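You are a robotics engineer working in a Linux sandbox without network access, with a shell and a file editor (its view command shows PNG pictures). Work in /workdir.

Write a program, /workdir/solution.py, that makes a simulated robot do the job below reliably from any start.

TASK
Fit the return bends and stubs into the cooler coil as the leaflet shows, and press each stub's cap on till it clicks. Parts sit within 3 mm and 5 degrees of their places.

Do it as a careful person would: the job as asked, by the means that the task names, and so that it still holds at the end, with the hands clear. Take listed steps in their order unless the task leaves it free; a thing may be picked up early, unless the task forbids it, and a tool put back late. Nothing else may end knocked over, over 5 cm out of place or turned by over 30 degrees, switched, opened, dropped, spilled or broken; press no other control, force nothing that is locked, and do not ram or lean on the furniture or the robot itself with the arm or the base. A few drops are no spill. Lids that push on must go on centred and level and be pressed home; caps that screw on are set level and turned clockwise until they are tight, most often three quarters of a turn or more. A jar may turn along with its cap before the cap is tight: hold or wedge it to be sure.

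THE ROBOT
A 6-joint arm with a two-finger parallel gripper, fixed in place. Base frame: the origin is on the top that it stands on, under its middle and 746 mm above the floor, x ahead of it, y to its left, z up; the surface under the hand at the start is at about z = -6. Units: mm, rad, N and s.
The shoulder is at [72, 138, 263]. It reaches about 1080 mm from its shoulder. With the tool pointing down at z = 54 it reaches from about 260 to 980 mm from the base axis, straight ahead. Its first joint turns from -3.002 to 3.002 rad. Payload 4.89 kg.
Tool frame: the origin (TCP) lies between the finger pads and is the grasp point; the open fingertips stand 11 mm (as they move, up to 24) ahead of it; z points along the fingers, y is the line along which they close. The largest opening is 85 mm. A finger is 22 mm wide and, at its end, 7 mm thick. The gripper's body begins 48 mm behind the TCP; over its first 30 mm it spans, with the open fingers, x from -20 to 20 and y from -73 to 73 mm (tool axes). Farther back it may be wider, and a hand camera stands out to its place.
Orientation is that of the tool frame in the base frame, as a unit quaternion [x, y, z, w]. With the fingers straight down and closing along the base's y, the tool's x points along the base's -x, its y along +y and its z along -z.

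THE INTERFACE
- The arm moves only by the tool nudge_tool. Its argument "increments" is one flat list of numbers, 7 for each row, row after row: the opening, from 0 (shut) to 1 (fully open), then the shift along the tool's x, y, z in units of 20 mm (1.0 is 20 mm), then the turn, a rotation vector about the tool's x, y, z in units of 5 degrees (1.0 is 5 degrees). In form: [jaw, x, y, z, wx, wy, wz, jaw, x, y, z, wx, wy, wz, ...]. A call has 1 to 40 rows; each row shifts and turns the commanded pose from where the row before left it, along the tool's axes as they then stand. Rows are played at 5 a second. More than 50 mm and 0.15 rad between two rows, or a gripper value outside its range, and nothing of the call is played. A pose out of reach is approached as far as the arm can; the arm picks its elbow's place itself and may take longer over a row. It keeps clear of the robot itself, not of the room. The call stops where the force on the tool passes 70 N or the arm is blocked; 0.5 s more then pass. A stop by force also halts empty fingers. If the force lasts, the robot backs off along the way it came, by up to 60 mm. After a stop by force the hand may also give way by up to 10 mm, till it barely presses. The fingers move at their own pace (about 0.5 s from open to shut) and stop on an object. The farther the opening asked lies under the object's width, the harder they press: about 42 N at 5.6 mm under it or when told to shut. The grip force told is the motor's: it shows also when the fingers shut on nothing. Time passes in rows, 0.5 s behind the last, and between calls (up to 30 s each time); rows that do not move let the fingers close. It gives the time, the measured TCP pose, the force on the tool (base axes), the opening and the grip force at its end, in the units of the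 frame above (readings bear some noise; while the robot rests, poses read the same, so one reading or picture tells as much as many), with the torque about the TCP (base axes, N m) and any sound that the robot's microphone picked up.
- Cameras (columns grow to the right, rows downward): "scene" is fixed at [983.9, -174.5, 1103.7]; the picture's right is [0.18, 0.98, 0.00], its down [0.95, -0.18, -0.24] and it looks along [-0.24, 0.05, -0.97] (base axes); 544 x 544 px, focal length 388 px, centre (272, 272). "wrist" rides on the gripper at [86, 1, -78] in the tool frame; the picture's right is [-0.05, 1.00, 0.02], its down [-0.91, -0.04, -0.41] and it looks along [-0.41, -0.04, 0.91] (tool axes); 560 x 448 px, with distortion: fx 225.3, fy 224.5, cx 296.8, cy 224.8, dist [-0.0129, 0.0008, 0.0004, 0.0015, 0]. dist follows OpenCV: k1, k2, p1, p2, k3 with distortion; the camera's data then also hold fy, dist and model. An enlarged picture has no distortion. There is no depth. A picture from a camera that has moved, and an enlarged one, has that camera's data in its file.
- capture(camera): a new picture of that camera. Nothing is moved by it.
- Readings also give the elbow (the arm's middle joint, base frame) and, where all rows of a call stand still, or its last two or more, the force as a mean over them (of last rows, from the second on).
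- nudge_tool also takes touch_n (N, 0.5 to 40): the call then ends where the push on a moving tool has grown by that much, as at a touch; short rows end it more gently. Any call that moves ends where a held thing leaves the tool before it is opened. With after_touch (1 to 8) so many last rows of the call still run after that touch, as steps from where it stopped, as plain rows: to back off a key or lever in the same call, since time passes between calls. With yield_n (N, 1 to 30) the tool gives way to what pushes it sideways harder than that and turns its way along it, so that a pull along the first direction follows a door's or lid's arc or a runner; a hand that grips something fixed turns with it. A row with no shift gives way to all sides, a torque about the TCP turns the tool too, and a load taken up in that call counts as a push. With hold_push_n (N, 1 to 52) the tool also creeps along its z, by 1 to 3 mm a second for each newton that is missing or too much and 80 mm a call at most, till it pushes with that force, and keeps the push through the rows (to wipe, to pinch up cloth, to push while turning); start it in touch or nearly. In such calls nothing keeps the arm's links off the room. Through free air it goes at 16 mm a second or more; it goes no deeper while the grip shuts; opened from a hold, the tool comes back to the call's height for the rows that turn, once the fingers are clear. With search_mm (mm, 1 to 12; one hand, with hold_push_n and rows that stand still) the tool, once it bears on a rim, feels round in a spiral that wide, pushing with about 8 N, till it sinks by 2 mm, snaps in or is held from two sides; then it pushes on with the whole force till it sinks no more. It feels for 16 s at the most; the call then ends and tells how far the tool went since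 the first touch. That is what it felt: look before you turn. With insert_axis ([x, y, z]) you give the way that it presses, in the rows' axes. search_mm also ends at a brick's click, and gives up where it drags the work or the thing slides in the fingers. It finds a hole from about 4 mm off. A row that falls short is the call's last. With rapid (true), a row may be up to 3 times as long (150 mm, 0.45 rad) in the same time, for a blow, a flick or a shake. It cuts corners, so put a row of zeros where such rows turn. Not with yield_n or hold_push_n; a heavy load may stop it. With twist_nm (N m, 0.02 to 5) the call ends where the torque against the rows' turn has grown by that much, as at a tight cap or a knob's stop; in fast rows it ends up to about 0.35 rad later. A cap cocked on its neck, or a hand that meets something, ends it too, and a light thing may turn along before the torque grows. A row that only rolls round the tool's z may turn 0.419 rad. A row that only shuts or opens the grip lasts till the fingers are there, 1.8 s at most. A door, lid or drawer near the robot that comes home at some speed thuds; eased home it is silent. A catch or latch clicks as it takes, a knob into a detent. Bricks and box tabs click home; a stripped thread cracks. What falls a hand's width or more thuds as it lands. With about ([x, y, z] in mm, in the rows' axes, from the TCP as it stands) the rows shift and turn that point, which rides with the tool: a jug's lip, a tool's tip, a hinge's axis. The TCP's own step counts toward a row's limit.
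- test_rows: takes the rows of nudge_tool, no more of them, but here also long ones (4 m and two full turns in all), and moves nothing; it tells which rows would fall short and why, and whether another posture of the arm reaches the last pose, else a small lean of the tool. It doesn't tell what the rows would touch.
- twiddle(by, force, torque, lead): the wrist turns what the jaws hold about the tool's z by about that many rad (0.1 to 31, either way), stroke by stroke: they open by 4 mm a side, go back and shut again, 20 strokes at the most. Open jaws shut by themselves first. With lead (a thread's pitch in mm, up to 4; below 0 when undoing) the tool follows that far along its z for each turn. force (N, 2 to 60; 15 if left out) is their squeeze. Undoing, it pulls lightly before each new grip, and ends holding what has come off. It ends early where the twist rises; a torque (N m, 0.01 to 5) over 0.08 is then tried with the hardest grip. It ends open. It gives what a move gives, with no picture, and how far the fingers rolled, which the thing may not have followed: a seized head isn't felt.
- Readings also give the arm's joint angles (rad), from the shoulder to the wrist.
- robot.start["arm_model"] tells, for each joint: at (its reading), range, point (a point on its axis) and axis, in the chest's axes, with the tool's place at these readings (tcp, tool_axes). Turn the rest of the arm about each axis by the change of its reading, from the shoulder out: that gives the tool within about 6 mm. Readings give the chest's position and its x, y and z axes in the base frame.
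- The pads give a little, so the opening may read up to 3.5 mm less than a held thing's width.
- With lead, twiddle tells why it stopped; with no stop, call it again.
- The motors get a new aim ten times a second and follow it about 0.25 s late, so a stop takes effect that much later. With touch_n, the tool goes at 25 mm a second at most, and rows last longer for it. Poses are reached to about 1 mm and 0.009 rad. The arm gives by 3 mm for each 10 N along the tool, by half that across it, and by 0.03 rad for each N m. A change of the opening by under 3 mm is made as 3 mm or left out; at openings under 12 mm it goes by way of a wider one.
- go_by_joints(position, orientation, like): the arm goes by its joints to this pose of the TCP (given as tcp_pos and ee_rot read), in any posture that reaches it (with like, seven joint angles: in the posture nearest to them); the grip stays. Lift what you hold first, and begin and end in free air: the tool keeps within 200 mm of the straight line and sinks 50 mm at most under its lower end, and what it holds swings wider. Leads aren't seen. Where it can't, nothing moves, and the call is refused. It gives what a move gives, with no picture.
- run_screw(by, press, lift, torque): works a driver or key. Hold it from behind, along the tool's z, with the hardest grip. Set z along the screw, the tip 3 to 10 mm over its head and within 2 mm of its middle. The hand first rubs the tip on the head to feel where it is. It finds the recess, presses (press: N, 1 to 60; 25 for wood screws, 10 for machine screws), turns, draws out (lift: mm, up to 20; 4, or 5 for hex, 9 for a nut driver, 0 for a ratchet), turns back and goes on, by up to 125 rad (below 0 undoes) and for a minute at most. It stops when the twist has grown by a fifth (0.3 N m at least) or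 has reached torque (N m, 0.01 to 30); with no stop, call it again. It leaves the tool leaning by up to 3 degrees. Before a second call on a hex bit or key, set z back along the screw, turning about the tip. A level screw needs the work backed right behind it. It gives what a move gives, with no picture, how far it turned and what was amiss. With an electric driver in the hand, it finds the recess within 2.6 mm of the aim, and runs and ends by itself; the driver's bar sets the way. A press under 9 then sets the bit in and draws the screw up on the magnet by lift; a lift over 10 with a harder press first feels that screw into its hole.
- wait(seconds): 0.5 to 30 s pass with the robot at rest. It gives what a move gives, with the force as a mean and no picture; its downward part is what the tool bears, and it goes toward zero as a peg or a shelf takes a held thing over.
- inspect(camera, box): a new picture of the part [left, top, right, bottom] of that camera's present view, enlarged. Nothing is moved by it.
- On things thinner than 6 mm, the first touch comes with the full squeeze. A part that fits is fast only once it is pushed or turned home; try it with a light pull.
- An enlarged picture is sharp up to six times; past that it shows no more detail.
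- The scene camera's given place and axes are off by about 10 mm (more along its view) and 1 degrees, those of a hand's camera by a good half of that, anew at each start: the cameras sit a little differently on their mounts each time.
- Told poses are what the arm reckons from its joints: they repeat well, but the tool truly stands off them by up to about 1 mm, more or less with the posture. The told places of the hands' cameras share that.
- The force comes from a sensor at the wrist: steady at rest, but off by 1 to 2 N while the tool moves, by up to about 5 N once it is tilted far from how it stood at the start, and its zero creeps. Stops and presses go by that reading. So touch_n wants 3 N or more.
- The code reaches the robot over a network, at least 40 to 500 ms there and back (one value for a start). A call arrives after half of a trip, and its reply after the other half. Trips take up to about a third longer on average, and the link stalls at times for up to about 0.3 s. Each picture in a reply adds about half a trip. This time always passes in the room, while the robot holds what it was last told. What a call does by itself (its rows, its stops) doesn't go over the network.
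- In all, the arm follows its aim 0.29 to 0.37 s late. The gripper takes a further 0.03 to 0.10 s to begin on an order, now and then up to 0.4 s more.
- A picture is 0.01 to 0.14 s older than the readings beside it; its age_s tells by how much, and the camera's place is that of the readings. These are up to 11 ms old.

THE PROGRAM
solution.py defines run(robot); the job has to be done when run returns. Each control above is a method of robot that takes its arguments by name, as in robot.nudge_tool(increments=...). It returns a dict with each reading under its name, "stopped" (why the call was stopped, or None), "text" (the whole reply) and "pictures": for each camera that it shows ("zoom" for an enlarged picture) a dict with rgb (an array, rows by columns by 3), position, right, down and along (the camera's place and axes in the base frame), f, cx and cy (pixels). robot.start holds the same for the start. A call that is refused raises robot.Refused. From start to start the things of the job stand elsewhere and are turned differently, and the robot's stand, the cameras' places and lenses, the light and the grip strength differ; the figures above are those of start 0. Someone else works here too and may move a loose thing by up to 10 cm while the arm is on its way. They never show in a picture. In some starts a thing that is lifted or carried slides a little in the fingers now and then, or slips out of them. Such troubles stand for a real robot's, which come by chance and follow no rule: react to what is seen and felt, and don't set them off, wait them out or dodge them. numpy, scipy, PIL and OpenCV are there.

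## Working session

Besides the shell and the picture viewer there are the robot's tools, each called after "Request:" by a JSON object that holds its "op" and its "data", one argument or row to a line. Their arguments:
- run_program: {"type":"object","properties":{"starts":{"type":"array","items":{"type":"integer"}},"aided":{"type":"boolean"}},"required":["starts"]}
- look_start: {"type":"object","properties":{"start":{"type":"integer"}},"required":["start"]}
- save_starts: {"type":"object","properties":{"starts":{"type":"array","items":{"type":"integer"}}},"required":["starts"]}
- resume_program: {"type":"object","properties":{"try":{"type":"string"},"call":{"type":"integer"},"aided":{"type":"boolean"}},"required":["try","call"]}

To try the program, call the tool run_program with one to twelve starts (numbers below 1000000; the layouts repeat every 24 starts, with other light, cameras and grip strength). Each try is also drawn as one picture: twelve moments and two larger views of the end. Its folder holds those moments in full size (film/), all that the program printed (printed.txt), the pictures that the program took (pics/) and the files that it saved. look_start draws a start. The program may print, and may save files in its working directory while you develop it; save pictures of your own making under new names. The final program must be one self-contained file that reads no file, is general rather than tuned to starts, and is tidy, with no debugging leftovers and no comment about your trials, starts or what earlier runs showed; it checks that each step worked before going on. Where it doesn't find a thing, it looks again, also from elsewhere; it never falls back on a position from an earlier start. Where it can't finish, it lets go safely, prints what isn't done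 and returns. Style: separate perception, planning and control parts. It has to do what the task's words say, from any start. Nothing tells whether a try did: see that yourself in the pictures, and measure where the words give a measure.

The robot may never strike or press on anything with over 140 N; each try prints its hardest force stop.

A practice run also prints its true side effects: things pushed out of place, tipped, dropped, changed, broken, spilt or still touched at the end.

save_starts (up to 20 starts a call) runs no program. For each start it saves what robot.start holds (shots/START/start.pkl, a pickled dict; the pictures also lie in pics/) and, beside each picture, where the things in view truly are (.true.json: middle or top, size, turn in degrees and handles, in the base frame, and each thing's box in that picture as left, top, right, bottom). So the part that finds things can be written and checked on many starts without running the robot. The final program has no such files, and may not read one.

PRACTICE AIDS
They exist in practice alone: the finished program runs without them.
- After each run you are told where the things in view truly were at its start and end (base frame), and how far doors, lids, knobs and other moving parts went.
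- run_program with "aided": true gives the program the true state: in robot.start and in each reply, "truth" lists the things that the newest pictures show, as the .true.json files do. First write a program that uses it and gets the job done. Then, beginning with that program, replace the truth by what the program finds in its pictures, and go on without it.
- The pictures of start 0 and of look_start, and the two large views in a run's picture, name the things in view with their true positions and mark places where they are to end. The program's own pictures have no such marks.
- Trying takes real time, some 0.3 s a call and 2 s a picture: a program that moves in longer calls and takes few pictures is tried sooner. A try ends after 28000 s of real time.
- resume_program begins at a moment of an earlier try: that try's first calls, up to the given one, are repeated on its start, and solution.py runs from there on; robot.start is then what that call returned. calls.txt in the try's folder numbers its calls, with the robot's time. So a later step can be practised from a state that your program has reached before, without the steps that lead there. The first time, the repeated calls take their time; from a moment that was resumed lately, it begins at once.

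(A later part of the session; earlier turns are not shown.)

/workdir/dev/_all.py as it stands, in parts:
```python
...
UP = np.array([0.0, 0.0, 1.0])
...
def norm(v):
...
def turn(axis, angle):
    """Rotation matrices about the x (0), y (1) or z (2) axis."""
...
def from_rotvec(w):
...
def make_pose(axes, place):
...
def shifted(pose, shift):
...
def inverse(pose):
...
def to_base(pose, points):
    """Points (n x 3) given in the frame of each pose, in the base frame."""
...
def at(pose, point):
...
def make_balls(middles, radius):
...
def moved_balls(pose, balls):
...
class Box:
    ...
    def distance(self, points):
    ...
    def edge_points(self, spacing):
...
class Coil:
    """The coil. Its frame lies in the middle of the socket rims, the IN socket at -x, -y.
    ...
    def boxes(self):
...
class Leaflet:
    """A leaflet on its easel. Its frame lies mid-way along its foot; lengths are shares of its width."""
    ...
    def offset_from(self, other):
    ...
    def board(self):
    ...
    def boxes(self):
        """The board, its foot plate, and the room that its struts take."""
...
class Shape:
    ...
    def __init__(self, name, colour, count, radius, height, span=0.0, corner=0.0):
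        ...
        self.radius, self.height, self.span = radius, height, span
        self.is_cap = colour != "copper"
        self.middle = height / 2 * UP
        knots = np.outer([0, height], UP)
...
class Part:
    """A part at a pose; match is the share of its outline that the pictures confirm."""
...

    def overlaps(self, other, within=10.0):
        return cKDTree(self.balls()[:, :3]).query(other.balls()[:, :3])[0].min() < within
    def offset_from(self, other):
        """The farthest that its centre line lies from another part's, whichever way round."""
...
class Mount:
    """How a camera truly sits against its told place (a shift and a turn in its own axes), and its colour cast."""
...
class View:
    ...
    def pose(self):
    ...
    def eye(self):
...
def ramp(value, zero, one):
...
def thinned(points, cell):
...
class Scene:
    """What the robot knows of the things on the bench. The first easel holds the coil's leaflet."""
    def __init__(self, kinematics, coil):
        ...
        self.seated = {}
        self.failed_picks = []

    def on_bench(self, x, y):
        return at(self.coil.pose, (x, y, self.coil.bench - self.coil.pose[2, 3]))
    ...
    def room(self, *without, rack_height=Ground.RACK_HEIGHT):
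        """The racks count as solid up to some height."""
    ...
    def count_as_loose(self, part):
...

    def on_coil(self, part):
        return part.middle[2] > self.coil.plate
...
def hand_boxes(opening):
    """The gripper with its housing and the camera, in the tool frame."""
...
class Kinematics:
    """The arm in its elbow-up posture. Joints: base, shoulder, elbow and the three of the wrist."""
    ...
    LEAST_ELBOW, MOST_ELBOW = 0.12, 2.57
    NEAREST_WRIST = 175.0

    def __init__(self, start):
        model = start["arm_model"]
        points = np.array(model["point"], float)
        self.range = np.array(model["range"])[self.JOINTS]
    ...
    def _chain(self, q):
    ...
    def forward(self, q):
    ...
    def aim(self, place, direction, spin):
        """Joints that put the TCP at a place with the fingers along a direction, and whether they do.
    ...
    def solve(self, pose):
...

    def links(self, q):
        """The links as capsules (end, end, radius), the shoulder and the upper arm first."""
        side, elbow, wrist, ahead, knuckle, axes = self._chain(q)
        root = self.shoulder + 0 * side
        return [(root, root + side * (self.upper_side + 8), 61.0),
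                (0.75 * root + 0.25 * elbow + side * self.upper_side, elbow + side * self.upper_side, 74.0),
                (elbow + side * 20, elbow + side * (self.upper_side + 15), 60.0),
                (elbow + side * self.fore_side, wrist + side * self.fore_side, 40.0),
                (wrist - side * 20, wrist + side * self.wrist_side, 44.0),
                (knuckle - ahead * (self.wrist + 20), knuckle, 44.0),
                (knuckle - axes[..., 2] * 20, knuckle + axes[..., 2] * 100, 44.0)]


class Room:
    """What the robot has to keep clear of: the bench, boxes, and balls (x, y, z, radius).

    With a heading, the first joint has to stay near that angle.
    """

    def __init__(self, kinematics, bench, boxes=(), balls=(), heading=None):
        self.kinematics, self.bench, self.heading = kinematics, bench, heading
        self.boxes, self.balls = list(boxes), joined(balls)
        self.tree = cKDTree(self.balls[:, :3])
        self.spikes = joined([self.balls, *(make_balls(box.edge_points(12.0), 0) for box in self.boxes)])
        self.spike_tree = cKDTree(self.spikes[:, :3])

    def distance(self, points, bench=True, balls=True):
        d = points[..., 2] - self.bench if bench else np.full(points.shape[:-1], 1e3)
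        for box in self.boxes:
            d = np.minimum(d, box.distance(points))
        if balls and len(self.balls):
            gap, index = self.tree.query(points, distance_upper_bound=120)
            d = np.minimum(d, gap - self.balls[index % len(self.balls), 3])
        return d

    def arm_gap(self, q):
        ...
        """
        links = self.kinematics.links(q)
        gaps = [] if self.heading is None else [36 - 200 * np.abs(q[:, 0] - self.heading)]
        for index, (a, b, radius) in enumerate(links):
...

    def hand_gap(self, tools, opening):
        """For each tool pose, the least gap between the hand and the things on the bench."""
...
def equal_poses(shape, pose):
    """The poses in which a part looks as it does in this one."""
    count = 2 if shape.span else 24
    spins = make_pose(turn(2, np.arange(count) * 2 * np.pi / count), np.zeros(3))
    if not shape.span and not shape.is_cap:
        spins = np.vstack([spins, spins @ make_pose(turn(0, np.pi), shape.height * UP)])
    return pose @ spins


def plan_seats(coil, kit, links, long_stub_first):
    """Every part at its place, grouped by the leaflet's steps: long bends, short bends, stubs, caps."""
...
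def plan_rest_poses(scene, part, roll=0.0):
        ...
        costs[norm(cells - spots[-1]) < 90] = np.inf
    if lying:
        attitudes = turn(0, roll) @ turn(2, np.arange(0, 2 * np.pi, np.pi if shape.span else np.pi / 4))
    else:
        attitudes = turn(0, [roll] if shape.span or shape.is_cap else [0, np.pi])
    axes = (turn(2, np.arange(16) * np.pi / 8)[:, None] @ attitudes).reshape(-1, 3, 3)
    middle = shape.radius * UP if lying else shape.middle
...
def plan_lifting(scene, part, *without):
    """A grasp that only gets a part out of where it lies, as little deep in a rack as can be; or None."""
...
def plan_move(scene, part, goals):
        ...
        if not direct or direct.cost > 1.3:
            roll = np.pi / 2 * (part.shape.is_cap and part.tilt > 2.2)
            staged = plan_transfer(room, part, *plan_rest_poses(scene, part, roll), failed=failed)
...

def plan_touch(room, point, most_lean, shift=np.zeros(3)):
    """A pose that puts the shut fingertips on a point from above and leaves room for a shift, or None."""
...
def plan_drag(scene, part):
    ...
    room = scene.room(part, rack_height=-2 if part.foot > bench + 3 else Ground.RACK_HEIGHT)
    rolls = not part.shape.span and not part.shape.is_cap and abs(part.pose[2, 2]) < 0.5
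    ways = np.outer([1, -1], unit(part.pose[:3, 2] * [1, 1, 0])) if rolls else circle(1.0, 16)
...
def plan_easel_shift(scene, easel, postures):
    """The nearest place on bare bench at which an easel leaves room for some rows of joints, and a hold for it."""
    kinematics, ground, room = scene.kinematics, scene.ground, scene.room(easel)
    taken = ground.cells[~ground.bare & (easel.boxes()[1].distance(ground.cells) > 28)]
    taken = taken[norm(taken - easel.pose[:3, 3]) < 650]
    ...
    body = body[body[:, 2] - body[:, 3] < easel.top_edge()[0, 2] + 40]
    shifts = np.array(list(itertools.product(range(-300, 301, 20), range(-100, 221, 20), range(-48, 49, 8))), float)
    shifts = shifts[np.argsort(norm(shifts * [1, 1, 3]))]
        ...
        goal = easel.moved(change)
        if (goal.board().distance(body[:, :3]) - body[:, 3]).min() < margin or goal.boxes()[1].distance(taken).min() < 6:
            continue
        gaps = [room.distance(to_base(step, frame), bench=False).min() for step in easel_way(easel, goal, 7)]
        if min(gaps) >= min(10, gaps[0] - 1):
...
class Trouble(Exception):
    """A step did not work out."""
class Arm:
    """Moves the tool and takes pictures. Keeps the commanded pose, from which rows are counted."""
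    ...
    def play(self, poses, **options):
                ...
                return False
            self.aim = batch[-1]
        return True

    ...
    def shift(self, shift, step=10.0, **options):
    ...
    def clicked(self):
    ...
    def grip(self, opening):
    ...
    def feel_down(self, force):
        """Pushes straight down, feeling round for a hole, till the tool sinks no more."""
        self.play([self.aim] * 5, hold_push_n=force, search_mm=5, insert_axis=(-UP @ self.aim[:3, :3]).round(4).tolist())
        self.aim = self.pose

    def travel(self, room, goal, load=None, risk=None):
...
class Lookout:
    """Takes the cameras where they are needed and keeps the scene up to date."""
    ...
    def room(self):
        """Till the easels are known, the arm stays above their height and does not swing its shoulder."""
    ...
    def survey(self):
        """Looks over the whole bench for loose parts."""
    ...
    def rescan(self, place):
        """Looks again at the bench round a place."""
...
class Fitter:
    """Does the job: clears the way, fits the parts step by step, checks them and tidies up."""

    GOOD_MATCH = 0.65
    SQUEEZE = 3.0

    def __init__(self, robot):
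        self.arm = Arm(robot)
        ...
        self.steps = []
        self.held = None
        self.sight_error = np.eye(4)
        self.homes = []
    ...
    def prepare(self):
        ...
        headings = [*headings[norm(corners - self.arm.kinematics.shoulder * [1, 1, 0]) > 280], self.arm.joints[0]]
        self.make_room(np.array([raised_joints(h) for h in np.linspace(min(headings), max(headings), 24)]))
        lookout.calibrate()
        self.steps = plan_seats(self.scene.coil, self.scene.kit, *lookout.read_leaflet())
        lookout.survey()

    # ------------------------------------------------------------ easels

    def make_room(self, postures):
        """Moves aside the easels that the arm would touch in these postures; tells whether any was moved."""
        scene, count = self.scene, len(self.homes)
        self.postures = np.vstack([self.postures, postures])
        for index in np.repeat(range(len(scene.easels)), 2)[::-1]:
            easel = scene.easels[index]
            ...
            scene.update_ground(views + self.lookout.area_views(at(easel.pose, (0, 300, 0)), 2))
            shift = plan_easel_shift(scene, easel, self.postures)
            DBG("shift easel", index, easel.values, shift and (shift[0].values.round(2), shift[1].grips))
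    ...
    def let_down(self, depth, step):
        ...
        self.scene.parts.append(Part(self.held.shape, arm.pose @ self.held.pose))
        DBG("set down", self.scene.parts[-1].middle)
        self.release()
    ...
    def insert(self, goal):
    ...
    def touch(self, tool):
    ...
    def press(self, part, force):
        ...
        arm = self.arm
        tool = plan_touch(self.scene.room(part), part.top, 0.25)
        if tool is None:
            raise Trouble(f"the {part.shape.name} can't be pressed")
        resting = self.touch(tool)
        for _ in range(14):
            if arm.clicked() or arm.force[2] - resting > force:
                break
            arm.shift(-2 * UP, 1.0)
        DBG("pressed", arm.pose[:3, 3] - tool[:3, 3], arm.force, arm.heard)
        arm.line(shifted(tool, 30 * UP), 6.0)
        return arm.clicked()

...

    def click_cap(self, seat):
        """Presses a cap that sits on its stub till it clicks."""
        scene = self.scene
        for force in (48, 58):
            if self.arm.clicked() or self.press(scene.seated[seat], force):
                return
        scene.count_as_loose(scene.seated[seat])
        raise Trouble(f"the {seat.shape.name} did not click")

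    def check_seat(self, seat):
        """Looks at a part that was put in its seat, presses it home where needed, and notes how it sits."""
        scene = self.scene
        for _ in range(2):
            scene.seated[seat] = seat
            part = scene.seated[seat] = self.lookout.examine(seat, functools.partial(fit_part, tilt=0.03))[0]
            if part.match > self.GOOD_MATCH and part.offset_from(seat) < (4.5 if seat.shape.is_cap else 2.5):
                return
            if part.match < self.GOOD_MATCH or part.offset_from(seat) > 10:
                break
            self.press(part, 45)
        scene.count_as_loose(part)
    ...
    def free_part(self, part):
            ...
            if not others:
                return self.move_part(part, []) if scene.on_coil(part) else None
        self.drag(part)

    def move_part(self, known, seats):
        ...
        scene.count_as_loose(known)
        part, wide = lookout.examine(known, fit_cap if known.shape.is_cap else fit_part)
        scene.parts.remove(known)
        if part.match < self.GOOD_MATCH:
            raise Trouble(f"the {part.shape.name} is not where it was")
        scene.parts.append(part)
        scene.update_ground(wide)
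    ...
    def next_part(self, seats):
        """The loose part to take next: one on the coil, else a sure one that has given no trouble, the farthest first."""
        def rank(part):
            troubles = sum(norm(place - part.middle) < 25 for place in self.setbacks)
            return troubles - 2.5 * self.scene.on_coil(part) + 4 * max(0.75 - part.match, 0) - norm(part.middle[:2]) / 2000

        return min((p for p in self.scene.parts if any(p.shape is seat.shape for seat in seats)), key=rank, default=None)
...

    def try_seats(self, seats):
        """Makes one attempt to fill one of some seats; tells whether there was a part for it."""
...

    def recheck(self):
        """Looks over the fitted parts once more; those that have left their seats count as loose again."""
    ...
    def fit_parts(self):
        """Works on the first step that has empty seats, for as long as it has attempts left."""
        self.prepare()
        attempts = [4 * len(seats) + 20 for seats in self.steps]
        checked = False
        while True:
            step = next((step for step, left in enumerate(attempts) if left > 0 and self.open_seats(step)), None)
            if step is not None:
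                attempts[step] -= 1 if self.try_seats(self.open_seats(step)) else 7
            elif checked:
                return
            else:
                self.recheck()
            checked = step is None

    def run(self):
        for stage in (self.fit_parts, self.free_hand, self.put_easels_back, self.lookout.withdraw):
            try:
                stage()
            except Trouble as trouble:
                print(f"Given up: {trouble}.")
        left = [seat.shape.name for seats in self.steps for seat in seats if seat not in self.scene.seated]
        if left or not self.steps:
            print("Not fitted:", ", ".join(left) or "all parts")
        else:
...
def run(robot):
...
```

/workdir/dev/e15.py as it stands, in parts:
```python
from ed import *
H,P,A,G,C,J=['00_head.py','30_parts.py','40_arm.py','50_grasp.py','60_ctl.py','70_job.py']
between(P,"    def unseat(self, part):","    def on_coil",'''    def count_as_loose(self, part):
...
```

View /workdir/v/map.png

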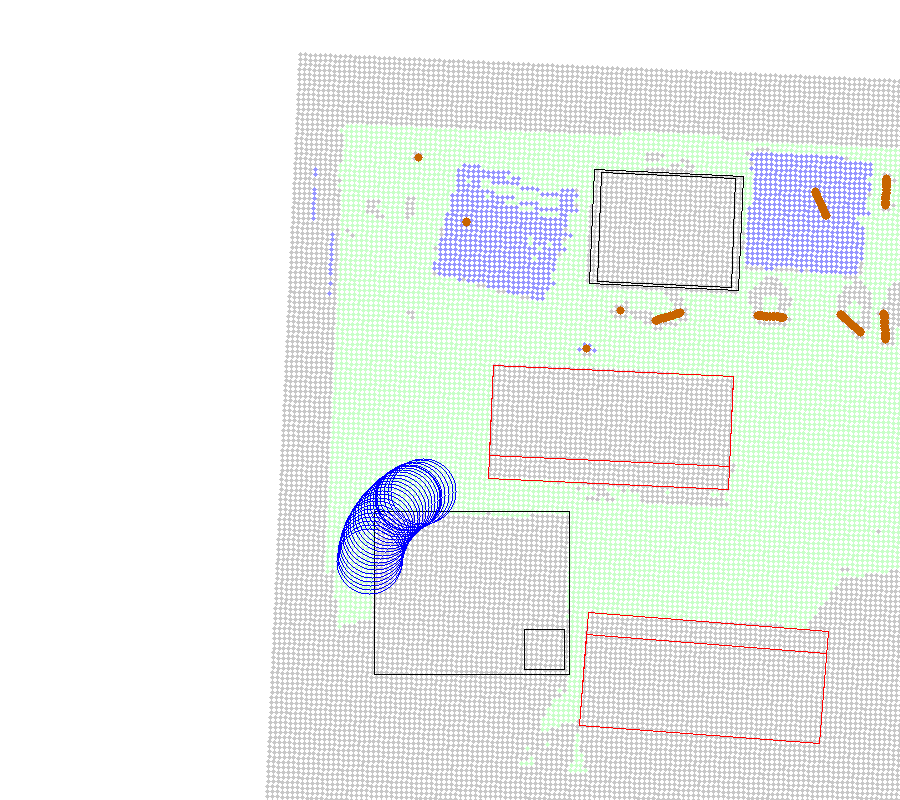

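```bash
cd /workdir/dev && cat > e16.py <<'E'
from ed import *
H,P,A,G,C,J=['00_head.py','30_parts.py','40_arm.py','50_grasp.py','60_ctl.py','70_job.py']
between(A,"    def links(self, q):","class Room:",'''    def links(self, q):
        """Frames and boxes of the shoulder, the upper arm, the forearm and the wrist's two links."""
        _, elbow, wrist, ahead, knuckle, axes = self._chain(q)
        upper, fore, pitched = turn(2, q[:, 0]) @ turn(1, np.cumsum(q[:, 1:4] * [1, 1, -1], 1).T)
        frames = [(upper, self.shoulder), (upper, self.shoulder), (fore, elbow), (pitched, wrist),
                  (np.stack([ahead, np.cross(axes[..., 2], ahead), axes[..., 2]], -1), knuckle)]
        return [(make_pose(*frame), box) for frame, box in zip(frames, self.LINKS)]

    def own_gap(self, q):
        """For each row of joints, the least gap between hand and wrist on one side, base and upper arm on the other."""
        side, elbow, wrist, ahead, knuckle, axes = self._chain(q)
        root, tool = self.shoulder + 0 * side, self.forward(q)
        inner = [(root * [1, 1, 0], root, 78.0), (root, root + side * (self.upper_side + 8), 61.0),
                 (root + side * self.upper_side, elbow + side * self.upper_side, 55.0)]
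        outer = [(at(tool, (80, 0, -90)), 48.0), (at(tool, (0, 0, -70)), 75.0), (at(tool, (0, 0, 0)), 35.0)]
        outer += [(joint, 44.0) for joint in (wrist - side * 20, knuckle - ahead * (self.wrist + 20),
                                              knuckle - axes[..., 2] * 20, knuckle + axes[..., 2] * 100)]
        gaps = []
        for (a, b, radius), (middle, size) in itertools.product(inner, outer):
            share = np.clip(np.sum((middle - a) * (b - a), -1) / np.sum((b - a) ** 2, -1), 0, 1)
            gaps.append(norm(middle - a - share[:, None] * (b - a)) - radius - size)
        return np.min(gaps, 0)


def box_gaps(frames, box, balls):
    """For each frame, the least gap between a box in that frame and some balls; 60 at most."""
    corners = to_base(frames, box.corners())
    balls = balls[np.all((balls[:, :3] > corners.min((0, 1)) - 45) & (balls[:, :3] < corners.max((0, 1)) + 45), 1)]
    to_box, balls = inverse(frames @ box.pose).astype(np.float32), balls.astype(np.float32)
    out = [np.abs(to_box[:, k, :3] @ balls[:, :3].T + to_box[:, k, 3:]) - float(box.half[k]) for k in range(3)]
    inside = np.minimum(functools.reduce(np.maximum, out), 0)
    return (np.sqrt(sum(np.maximum(d, 0) ** 2 for d in out)) + inside - balls[:, 3]).min(1, initial=60.0)


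''')
sub(A,"""    NEAREST_WRIST = 175.0
""","""    NEAREST_WRIST = 175.0
    LINKS = [Box(np.eye(4), low, high) for low, high in (
        ((-58, 67, -58), (58, 207, 75)), ((-58, 67, 75), (58, 207, 484)), ((-59, -58, -59), (59, 70, 432)),
        ((-60, 66, -40), (55, 174, 40)), ((-47, -41, -60), (41, 41, 100)))]
""")
between(A,"        links = self.kinematics.links(q)\n","    def hand_gap",'''        gaps = [self.kinematics.own_gap(q)] + ([] if self.heading is None else [36 - 200 * np.abs(q[:, 0] - self.heading)])
        for index, (frames, box) in enumerate(self.kinematics.links(q)):
            corner_gaps = self.distance(to_base(frames, box.corners()), bench=index > 1, balls=False)
            gap = np.minimum(corner_gaps.min(1), box_gaps(frames, box, self.spikes))
            gaps.append(gap - self.kinematics.padding if index else np.maximum(gap, 5 * gap))
        return np.min(gaps, 0)

''')
between(G,"    taken = ground.cells[~ground.bare & (easel","    shifts = np.array(list(itertools.product(range(-300",'''    shade = Box(easel.pose, (-easel.width / 2, 0, -9), (easel.width / 2, Leaflet.DEPTH * easel.width + 25, 9))
    taken = ground.cells[~ground.bare & (shade.distance(ground.cells) > 28) & (norm(ground.cells - easel.middle) < 700)]
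    frame = np.vstack([box.edge_points(20.0) for box in easel.boxes()[:2]])
    rim = make_balls(thinned(easel.board().edge_points(8.0), 12.0), 0)
    body = kinematics.links(postures) + [(kinematics.forward(postures), box) for box in hand_boxes(30.0)[-3:]]
''')
sub(G,"""        if (goal.board().distance(body[:, :3]) - body[:, 3]).min() < margin or goal.boxes()[1].distance(taken).min() < 6:
            continue
""","""        if any(box_gaps(*link, moved_balls(change, rim)).min() < margin for link in body) or goal.boxes()[1].distance(taken).min() < 6:
            continue
""")
# stubs keep their ends
between(G,"    count = 2 if shape.span else 24","def plan_seats",'''    count = 2 if shape.span else 24
    return pose @ make_pose(turn(2, np.arange(count) * 2 * np.pi / count), np.zeros(3))


''')
sub(G,'''    if lying:
        attitudes = turn(0, roll) @ turn(2, np.arange(0, 2 * np.pi, np.pi if shape.span else np.pi / 4))
    else:
        attitudes = turn(0, [roll] if shape.span or shape.is_cap else [0, np.pi])
''','''    attitudes = turn(0, roll) @ turn(2, np.arange(0, 2 * np.pi, np.pi if shape.span else np.pi / 4) if lying else [0])
''')
sub(G,"roll = np.pi / 2 * (part.shape.is_cap and part.tilt > 2.2)","roll = np.pi / 2 * (part.tilt > 2.2)")
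sub(G,"rolls = not part.shape.span and not part.shape.is_cap and abs","rolls = part.shape.is_stub and abs")
sub(H,'''        self.is_cap = colour != "copper"
''','''        self.is_cap, self.is_stub = colour != "copper", colour == "copper" and not span
''')
sub(H,'''    def overlaps(self''','''    def flipped(self):
        return Part(self.shape, self.pose @ make_pose(turn(0, np.pi), self.shape.height * UP), self.match)

    def overlaps(self''')
sub(P,"""        self.failed_picks = []
""","""        self.failed_picks = []
        self.foot_sides = {}
""")
sub(P,'''    def on_coil(self, part):''','''    def note_foot(self, part):
        """A stub's ends look alike, but a cap clicks only on its top: notes to which side of a part its foot lies."""
        self.foot_sides[part.shape] = at(part.pose, -150 * UP)

    def oriented(self, part):
        side = self.foot_sides.get(part.shape, part.middle - UP)
        return part.flipped() if part.shape.is_stub and (side - part.middle) @ part.pose[:3, 2] > 0 else part

    def under(self, part):
        """The fitted stub that a cap sits on, in a list."""
        return [other for other in self.seated.values() if part.shape.is_cap and other.shape.is_stub and other.overlaps(part)]

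    def coil_gap(self, part):
        return self.coil.boxes()[0].distance(part.balls()[:, :3]).min()

    def on_coil(self, part):''')
sub(G,'''def plan_touch(''','''def would_be_boxed_in(scene, part, seats):
    """Whether a part beside the coil can be taken now, but no longer once some seats are filled."""
    later = copy.copy(scene)
    later.seated = {seat: seat for seat in seats if seat.shape is not part.shape}
    return scene.coil_gap(part) < 70 and not plan_lifting(later, part) and plan_lifting(scene, part)


def plan_touch(''')
# job
sub(J,"""        lookout.survey()

""","""        lookout.survey()
        grips = np.array([seat.top + 8 * UP for seats in self.steps for seat in seats])
        self.keep_room(self.arm.kinematics.aim(grips, np.tile(-UP, (len(grips), 1)), 0.0)[0])

""")
sub(J,"self.make_room(np.array([raised_joints","self.keep_room(np.array([raised_joints")
sub(J,'''    def make_room(self, postures):''','''    def keep_room(self, postures):
        """Makes room for postures that are needed all through the job."""
        self.make_room(postures)
        self.postures = np.vstack([self.postures, postures])

    def make_room(self, postures):''')
sub(J,"""len(self.homes)
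        self.postures = np.vstack([self.postures, postures])
""","""len(self.homes)
""")
sub(J,"plan_easel_shift(scene, easel, self.postures)","plan_easel_shift(scene, easel, np.vstack([self.postures, postures]))")
sub(J,"""        DBG("set down",""","""        self.scene.note_foot(self.scene.parts[-1])
        DBG("set down",""")
sub(J,"plan_touch(self.scene.room(part), part.top, 0.25)","plan_touch(self.scene.room(part, *self.scene.under(part)), part.top, 0.25)")
between(J,"        self.touch(tool)\n        arm.shift(-1.5","    def click_cap",'''        self.touch(tool)
        arm.shift(shift, 6.0, hold_push_n=5)
        DBG("drag", shift, arm.force, arm.pose[:3, 3] - tool[:3, 3])
        arm.shift(30 * UP, 5.0)
        self.scene.note_foot(Part(part.shape, shifted(part.pose, shift / 2)))
        self.lookout.rescan(part.middle + 0.7 * shift)

''')
sub(C,"""            self.aim = batch[-1]
""","""            self.aim = self.pose if "hold_push_n" in options else batch[-1]
""")
sub(C,""".round(4).tolist())
        self.aim = self.pose
""",""".round(4).tolist())
""")
between(J,"    def click_cap(self, seat):","    def check_seat",'''    def click_cap(self, seat):
        """Presses a cap that sits on its stub till it clicks. If it won't, the stub is upside down and has to come out."""
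        scene, cap = self.scene, self.scene.seated[seat]
        scene.count_as_loose(cap)
        if self.arm.clicked() or self.press(cap, 48) or self.press(cap, 58):
            scene.parts.remove(cap)
            scene.seated[seat] = cap
            return
        print(f"The {seat.shape.name} does not click: turning its stub over.")
        stubs = scene.under(cap)
        try:
            self.move_part(cap, [])
        finally:
            for stub in stubs:
                scene.count_as_loose(stub)
                scene.note_foot(stub.flipped())

''')
between(J,"            if part.match > self.GOOD_MATCH and part.offset_from(seat) <","            self.press(part, 45)",'''            if part.match < self.SEAT_MATCH or part.offset_from(seat) > 10:
                break
            if part.offset_from(seat) < (4.5 if seat.shape.is_cap else 2.5):
                return
''')
sub(J,"    GOOD_MATCH = 0.65\n","    LOOSE_MATCH, SEAT_MATCH = 0.62, 0.52\n")
sub(J,"""fit_cap if known.shape.is_cap else fit_part)
        scene.parts.remove(known)
        if part.match < self.GOOD_MATCH:
            raise Trouble(f"the {part.shape.name} is not where it was")
""","""fit_cap if known.shape.is_cap and not scene.under(known) else fit_part)
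        scene.parts.remove(known)
        if part.match < (self.SEAT_MATCH if scene.under(part) else self.LOOSE_MATCH):
            raise Trouble(f"the {part.shape.name} is not where it was")
        part = scene.oriented(part)
""")
sub(J,"""                return self.move_part(part, []) if scene.on_coil(part) else None
""","""                return self.move_part(part, []) if scene.coil_gap(part) < 70 else None
""")
sub(J,'''"""The loose part to take next: one on the coil, else''','''"""The loose part to take next: one on or by the coil, else''')
sub(J,"""            return troubles - 2.5 * self.scene.on_coil(part) + 4 * max(0.75 - part.match, 0) - norm(part.middle[:2]) / 2000
""","""            urgency = 2 * self.scene.on_coil(part) + 0.8 * ramp(self.scene.coil_gap(part), 80, 30) + norm(part.middle[:2]) / 2000
            return troubles + 4 * max(0.7 - part.match, 0) - urgency
""")
sub(J,"""        self.held = None
        arm.grip(min(""","""        if self.held:
            self.scene.note_foot(Part(self.held.shape, arm.pose @ self.held.pose))
        self.held = None
        arm.grip(min(""")
between(J,"    def try_seats(self, seats):","    def recheck",'''    def attempt(self, part, seats):
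        """Tries once to move a part; after trouble, frees the hand and looks at how things lie now."""
        try:
            self.move_part(part, [seat for seat in seats if seat.shape is part.shape])
        except Trouble as trouble:
            print(f"Looking again: {trouble}.")
            place = self.arm.pose[:3, 3] if self.held else part.middle
            self.setbacks.append(part.middle)
            self.free_hand()
            self.lookout.rescan(place)

''')
between(J,"        self.prepare()\n        attempts","    def run(self):",'''        self.prepare()
        for step, seats in enumerate(self.steps):
            for part in [part for part in self.scene.parts if any(part.shape is seat.shape for seat in seats)]:
                if would_be_boxed_in(self.scene, part, sum(self.steps[:step], [])):
                    DBG("boxed in", part.shape.name)
                    self.attempt(part, [])
        attempts, checked = [4 * len(seats) + 22 for seats in self.steps], False
        while True:
            step = next((step for step, left in enumerate(attempts) if left > 0 and self.open_seats(step)), None)
            if step is None:
                if checked:
                    return
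                self.recheck()
            elif part := self.next_part(self.open_seats(step)):
                attempts[step] -= 1
                self.attempt(part, self.open_seats(step))
            else:
                attempts[step] -= self.SURVEY_COST
                self.lookout.survey()
            checked = step is None

''')
sub(J,"    SQUEEZE = 3.0\n","    SQUEEZE = 3.0\n    SURVEY_COST = 7\n")
E
python e16.py && cat > mock.py <<'E'
import sys,time,traceback; sys.path.insert(0,'/workdir/dev')
from lib import *
import _all as M
from types import SimpleNamespace as NS
def mock(n,width=None,verbose=False):
    D=pickle.load(open(f'/workdir/dev/scenes/{n}.pkl','rb')); st=D['start']; K=Kinematics(st); out=[]; S=NS(rows=0,carries=0,survey=0,gap=99)
    class R:
        start=st; pose=make_pose(Rotation.from_quat(st['ee_rot']).as_matrix(),st['tcp_pos'])
        def nudge_tool(s,increments,**kw):
            rows=np.reshape(increments,(-1,7)); S.rows+=len(rows)+3
            for r in rows: s.pose=s.pose@make_pose(from_rotvec(r[4:]*np.radians(5)),r[1:4]*20)
            j=r[0]*85; hold=5<j<22
            return {'ee_rot':Rotation.from_matrix(s.pose[:3,:3]).as_quat(),'tcp_pos':s.pose[:3,3].copy(),'joint angles':np.insert(K.solve(s.pose)[0],2,0),'opening':j+2*hold,'gripper_force':20*hold,'contact_force':[0,0,0],'stopped':None,'text':'heard: snap' if j==0 and 'touch_n' in kw else ''}
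    def dbg(*a):
        t=' '.join(str(np.round(x,1) if isinstance(x,(np.ndarray,float)) else x) for x in a)
        if a[0] in('easel','calibrated','survey','pressed','examined','rescan','set down') or (a[0]=='plan' and a[3] and a[4] is None and float(a[3].split('/')[0])<=1.3) or (a[0]=='way' and (a[2]>6 or a[1]=='_plain_way')): return
        if a[0]=='shift easel': t='SHIFT%d '%a[1]+(str((a[3][0]-a[2])[[0,1,3]].round(1))+'gp'[not a[3][1]] if a[3] else 'None')
        out.append(t)
    M.DBG=dbg; M.DBG_parts=lambda s:''; M.print=lambda *a:out.append(' '.join(a)[:70])
    M.Arm.look=lambda s,*a,**k:NS(eye=(s.pose@s.camera_on_tool)[:3,3]); coil=Coil(*D['coil'])
    M.Lookout.scene_views=lambda s:[0]; M.find_coil=lambda *a:(1,coil); M.fit_coil_and_mount=lambda *a:(coil,np.zeros(7),0.1); M.Mount.set=lambda *a:None; M.colour_cast=lambda *a:0
    E=[Leaflet(*e) for e in D['easels']]
    if width: E=[Leaflet(*(e.middle-e.pose[:3,1]*0.235*width),e.values[3],width) for e in E]
    M.LineMap=lambda v:v
    M.find_easel=lambda lm,g,*a:(1,g) if f.lookout.heading is None else (1,E[len(f.scene.easels)]) if len(f.scene.easels)<len(E) else (0,g)
    M.find_leaflet=lambda *a:(f.scene.easels[0],D['leaf'][0]); M.long_stub_at_inlet=lambda *a:False
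    def ug(s,v): s.ground.cells,s.ground.bare,s.ground.rack=D['cells'],D['bare'],D['rack']
    def up(s,v,m,r):
        if not S.survey: s.parts=[Part([k for k in s.kit.shapes if k.name==nm][0],p,1.) for nm,p,m in D['parts']]
        S.survey+=1; ug(s,v)
    M.Scene.update_ground=ug; M.Scene.update_parts=up; M.Scene.shown_share=lambda *a:1.
    def fit(v,p,c,**k):
        q=Part(p.shape,p.pose,1.)
        return Part(p.shape,shifted(p.pose,UP*max(coil.bench-p.foot,0)),1.)
    M.fit_part=M.fit_cap=fit; M.Fitter.confirm=lambda s,p,fit:p
    f=Fitter(R()); t0=time.time()
    try: f.run()
    except Exception: out.append(traceback.format_exc()[-600:])
    sys.stdout.write(f'== {n} w{E[0].width:.0f} {S.rows/5:.0f}s cpu{time.time()-t0:.0f} '+' | '.join(out[:14]+out[14:][-1:])+'\n'); sys.stdout.flush()
    return f
if __name__=='__main__':
    for a in sys.argv[1:]: mock(*[int(x) for x in a.split(':')])
E
export OMP_NUM_THREADS=1 OPENBLAS_NUM_THREADS=1; timeout 550 python mock.py 23 3
```

```text
== 23 w413 634s cpu57 All parts are fitted.
```

```bash
cd /workdir; ls; ls dev dev/src dev/scenes; wc -l dev/src/*.py; cat dev/mock.py; ps aux | grep python | head
```

```text
build.sh
dev
mont.py
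pics
pr.sh
runs
shots
solution.py
start0
v
dev:
_all.py
bak020
bak021
base.py
cal.pkl
cal13.pkl
caps_018_start12.pkl
coarse.pkl
coil0.py
coil1.py
coil1b.py
collect.py
dump.py
e1.py
e10.py
e11.py
e12.py
e13.py
e14.py
e15.py
e16.py
e2.py
e3.py
e4.py
e5.py
e6.py
e7.py
e8.py
e9.py
ed.py
exp.py
free.pkl
layouts.pkl
layouts.py
lib.py
mock.py
rec.py
scene8.pkl
scene9.pkl
scenes
shift3.pkl
snap.py
snap_020_start13_402.pkl
snap_020_start13_840.pkl
snap_020_start13_919.pkl
snap_020_start15_124.pkl
snap_020_start17_491.pkl
snap_020_start17_517.pkl
snap_020_start8_608.pkl
snap_020_start8_750.pkl
snap_021_start3_124.pkl
snap_021_start3_277.pkl
snap_021_start3_308.pkl
snap_021_start3_422.pkl
snap_021_start3_476.pkl
snap_021_start3_530.pkl
snap_021_start3_584.pkl
snap_021_start3_969.pkl
src
t1.py
t10.py
t11.py
t12.py
t13.py
t14.py
t15.py
t16.py
t17.py
t18.py
t19.py
t2.py
t20.py
t21.py
t3.py
t4.py
t5.py
t6.py
t7.py
t8.py
t9.py
t_parts.py
t_plan.py
trips.pkl

dev/scenes:
10.pkl
11.pkl
12.pkl
13.pkl
14.pkl
15.pkl
16.pkl
17.pkl
18.pkl
19.pkl
20.pkl
21.pkl
22.pkl
23.pkl
3.pkl
8.pkl
9.pkl

dev/src:
00_head.py
20_view.py
30_parts.py
40_arm.py
50_grasp.py
60_ctl.py
70_job.py
   313 dev/src/00_head.py
   358 dev/src/20_view.py
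   403 dev/src/30_parts.py
   384 dev/src/40_arm.py
   338 dev/src/50_grasp.py
   131 dev/src/60_ctl.py
   630 dev/src/70_job.py
  2557 total
import sys,time,traceback; sys.path.insert(0,'/workdir/dev')
from lib import *
import _all as M
from types import SimpleNamespace as NS
def mock(n,width=None,verbose=False):
    D=pickle.load(open(f'/workdir/dev/scenes/{n}.pkl','rb')); st=D['start']; K=Kinematics(st); out=[]; S=NS(rows=0,carries=0,survey=0,gap=99)
    class R:
        start=st; pose=make_pose(Rotation.from_quat(st['ee_rot']).as_matrix(),st['tcp_pos'])
        def nudge_tool(s,increments,**kw):
            rows=np.reshape(increments,(-1,7)); S.rows+=len(rows)+3
            for r in rows: s.pose=s.pose@make_pose(from_rotvec(r[4:]*np.radians(5)),r[1:4]*20)
            j=r[0]*85; hold=5<j<22
            return {'ee_rot':Rotation.from_matrix(s.pose[:3,:3]).as_quat(),'tcp_pos':s.pose[:3,3].copy(),'joint angles':np.insert(K.solve(s.pose)[0],2,0),'opening':j+2*hold,'gripper_force':20*hold,'contact_force':[0,0,0],'stopped':None,'text':'heard: snap' if j==0 and 'touch_n' in kw else ''}
    def dbg(*a):
        t=' '.join(str(np.round(x,1) if isinstance(x,(np.ndarray,float)) else x) for x in a)
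        if a[0] in('easel','calibrated','survey','pressed','examined','rescan','set down') or (a[0]=='plan' and a[3] and a[4] is None and float(a[3].split('/')[0])<=1.3) or (a[0]=='way' and (a[2]>6 or a[1]=='_plain_way')): return
        if a[0]=='shift easel': t='SHIFT%d '%a[1]+(str((a[3][0]-a[2])[[0,1,3]].round(1))+'gp'[not a[3][1]] if a[3] else 'None')
        out.append(t)
    M.DBG=dbg; M.DBG_parts=lambda s:''; M.print=lambda *a:out.append(' '.join(a)[:70])
    M.Arm.look=lambda s,*a,**k:NS(eye=(s.pose@s.camera_on_tool)[:3,3]); coil=Coil(*D['coil'])
    M.Lookout.scene_views=lambda s:[0]; M.find_coil=lambda *a:(1,coil); M.fit_coil_and_mount=lambda *a:(coil,np.zeros(7),0.1); M.Mount.set=lambda *a:None; M.colour_cast=lambda *a:0
    E=[Leaflet(*e) for e in D['easels']]
    if width: E=[Leaflet(*(e.middle-e.pose[:3,1]*0.235*width),e.values[3],width) for e in E]
    M.LineMap=lambda v:v
    M.find_easel=lambda lm,g,*a:(1,g) if f.lookout.heading is None else (1,E[len(f.scene.easels)]) if len(f.scene.easels)<len(E) else (0,g)
    M.find_leaflet=lambda *a:(f.scene.easels[0],D['leaf'][0]); M.long_stub_at_inlet=lambda *a:False
    def ug(s,v): s.ground.cells,s.ground.bare,s.ground.rack=D['cells'],D['bare'],D['rack']
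    def up(s,v,m,r):
        if not S.survey: s.parts=[Part([k for k in s.kit.shapes if k.name==nm][0],p,1.) for nm,p,m in D['parts']]
        S.survey+=1; ug(s,v)
    M.Scene.update_ground=ug; M.Scene.update_parts=up; M.Scene.shown_share=lambda *a:1.
    def fit(v,p,c,**k):
        q=Part(p.shape,p.pose,1.)
        return Part(p.shape,shifted(p.pose,UP*max(coil.bench-p.foot,0)),1.)
    M.fit_part=M.fit_cap=fit; M.Fitter.confirm=lambda s,p,fit:p
    f=Fitter(R()); t0=time.time()
    try: f.run()
    except Exception: out.append(traceback.format_exc()[-600:])
    sys.stdout.write(f'== {n} w{E[0].width:.0f} {S.rows/5:.0f}s cpu{time.time()-t0:.0f} '+' | '.join(out[:14]+out[14:][-1:])+'\n'); sys.stdout.flush()
    return f
if __name__=='__main__':
    for a in sys.argv[1:]: mock(*[int(x) for x in a.split(':')])
agent     6755  0.0  0.0   4320  2612 ?        S    18:07   0:00 grep python
```

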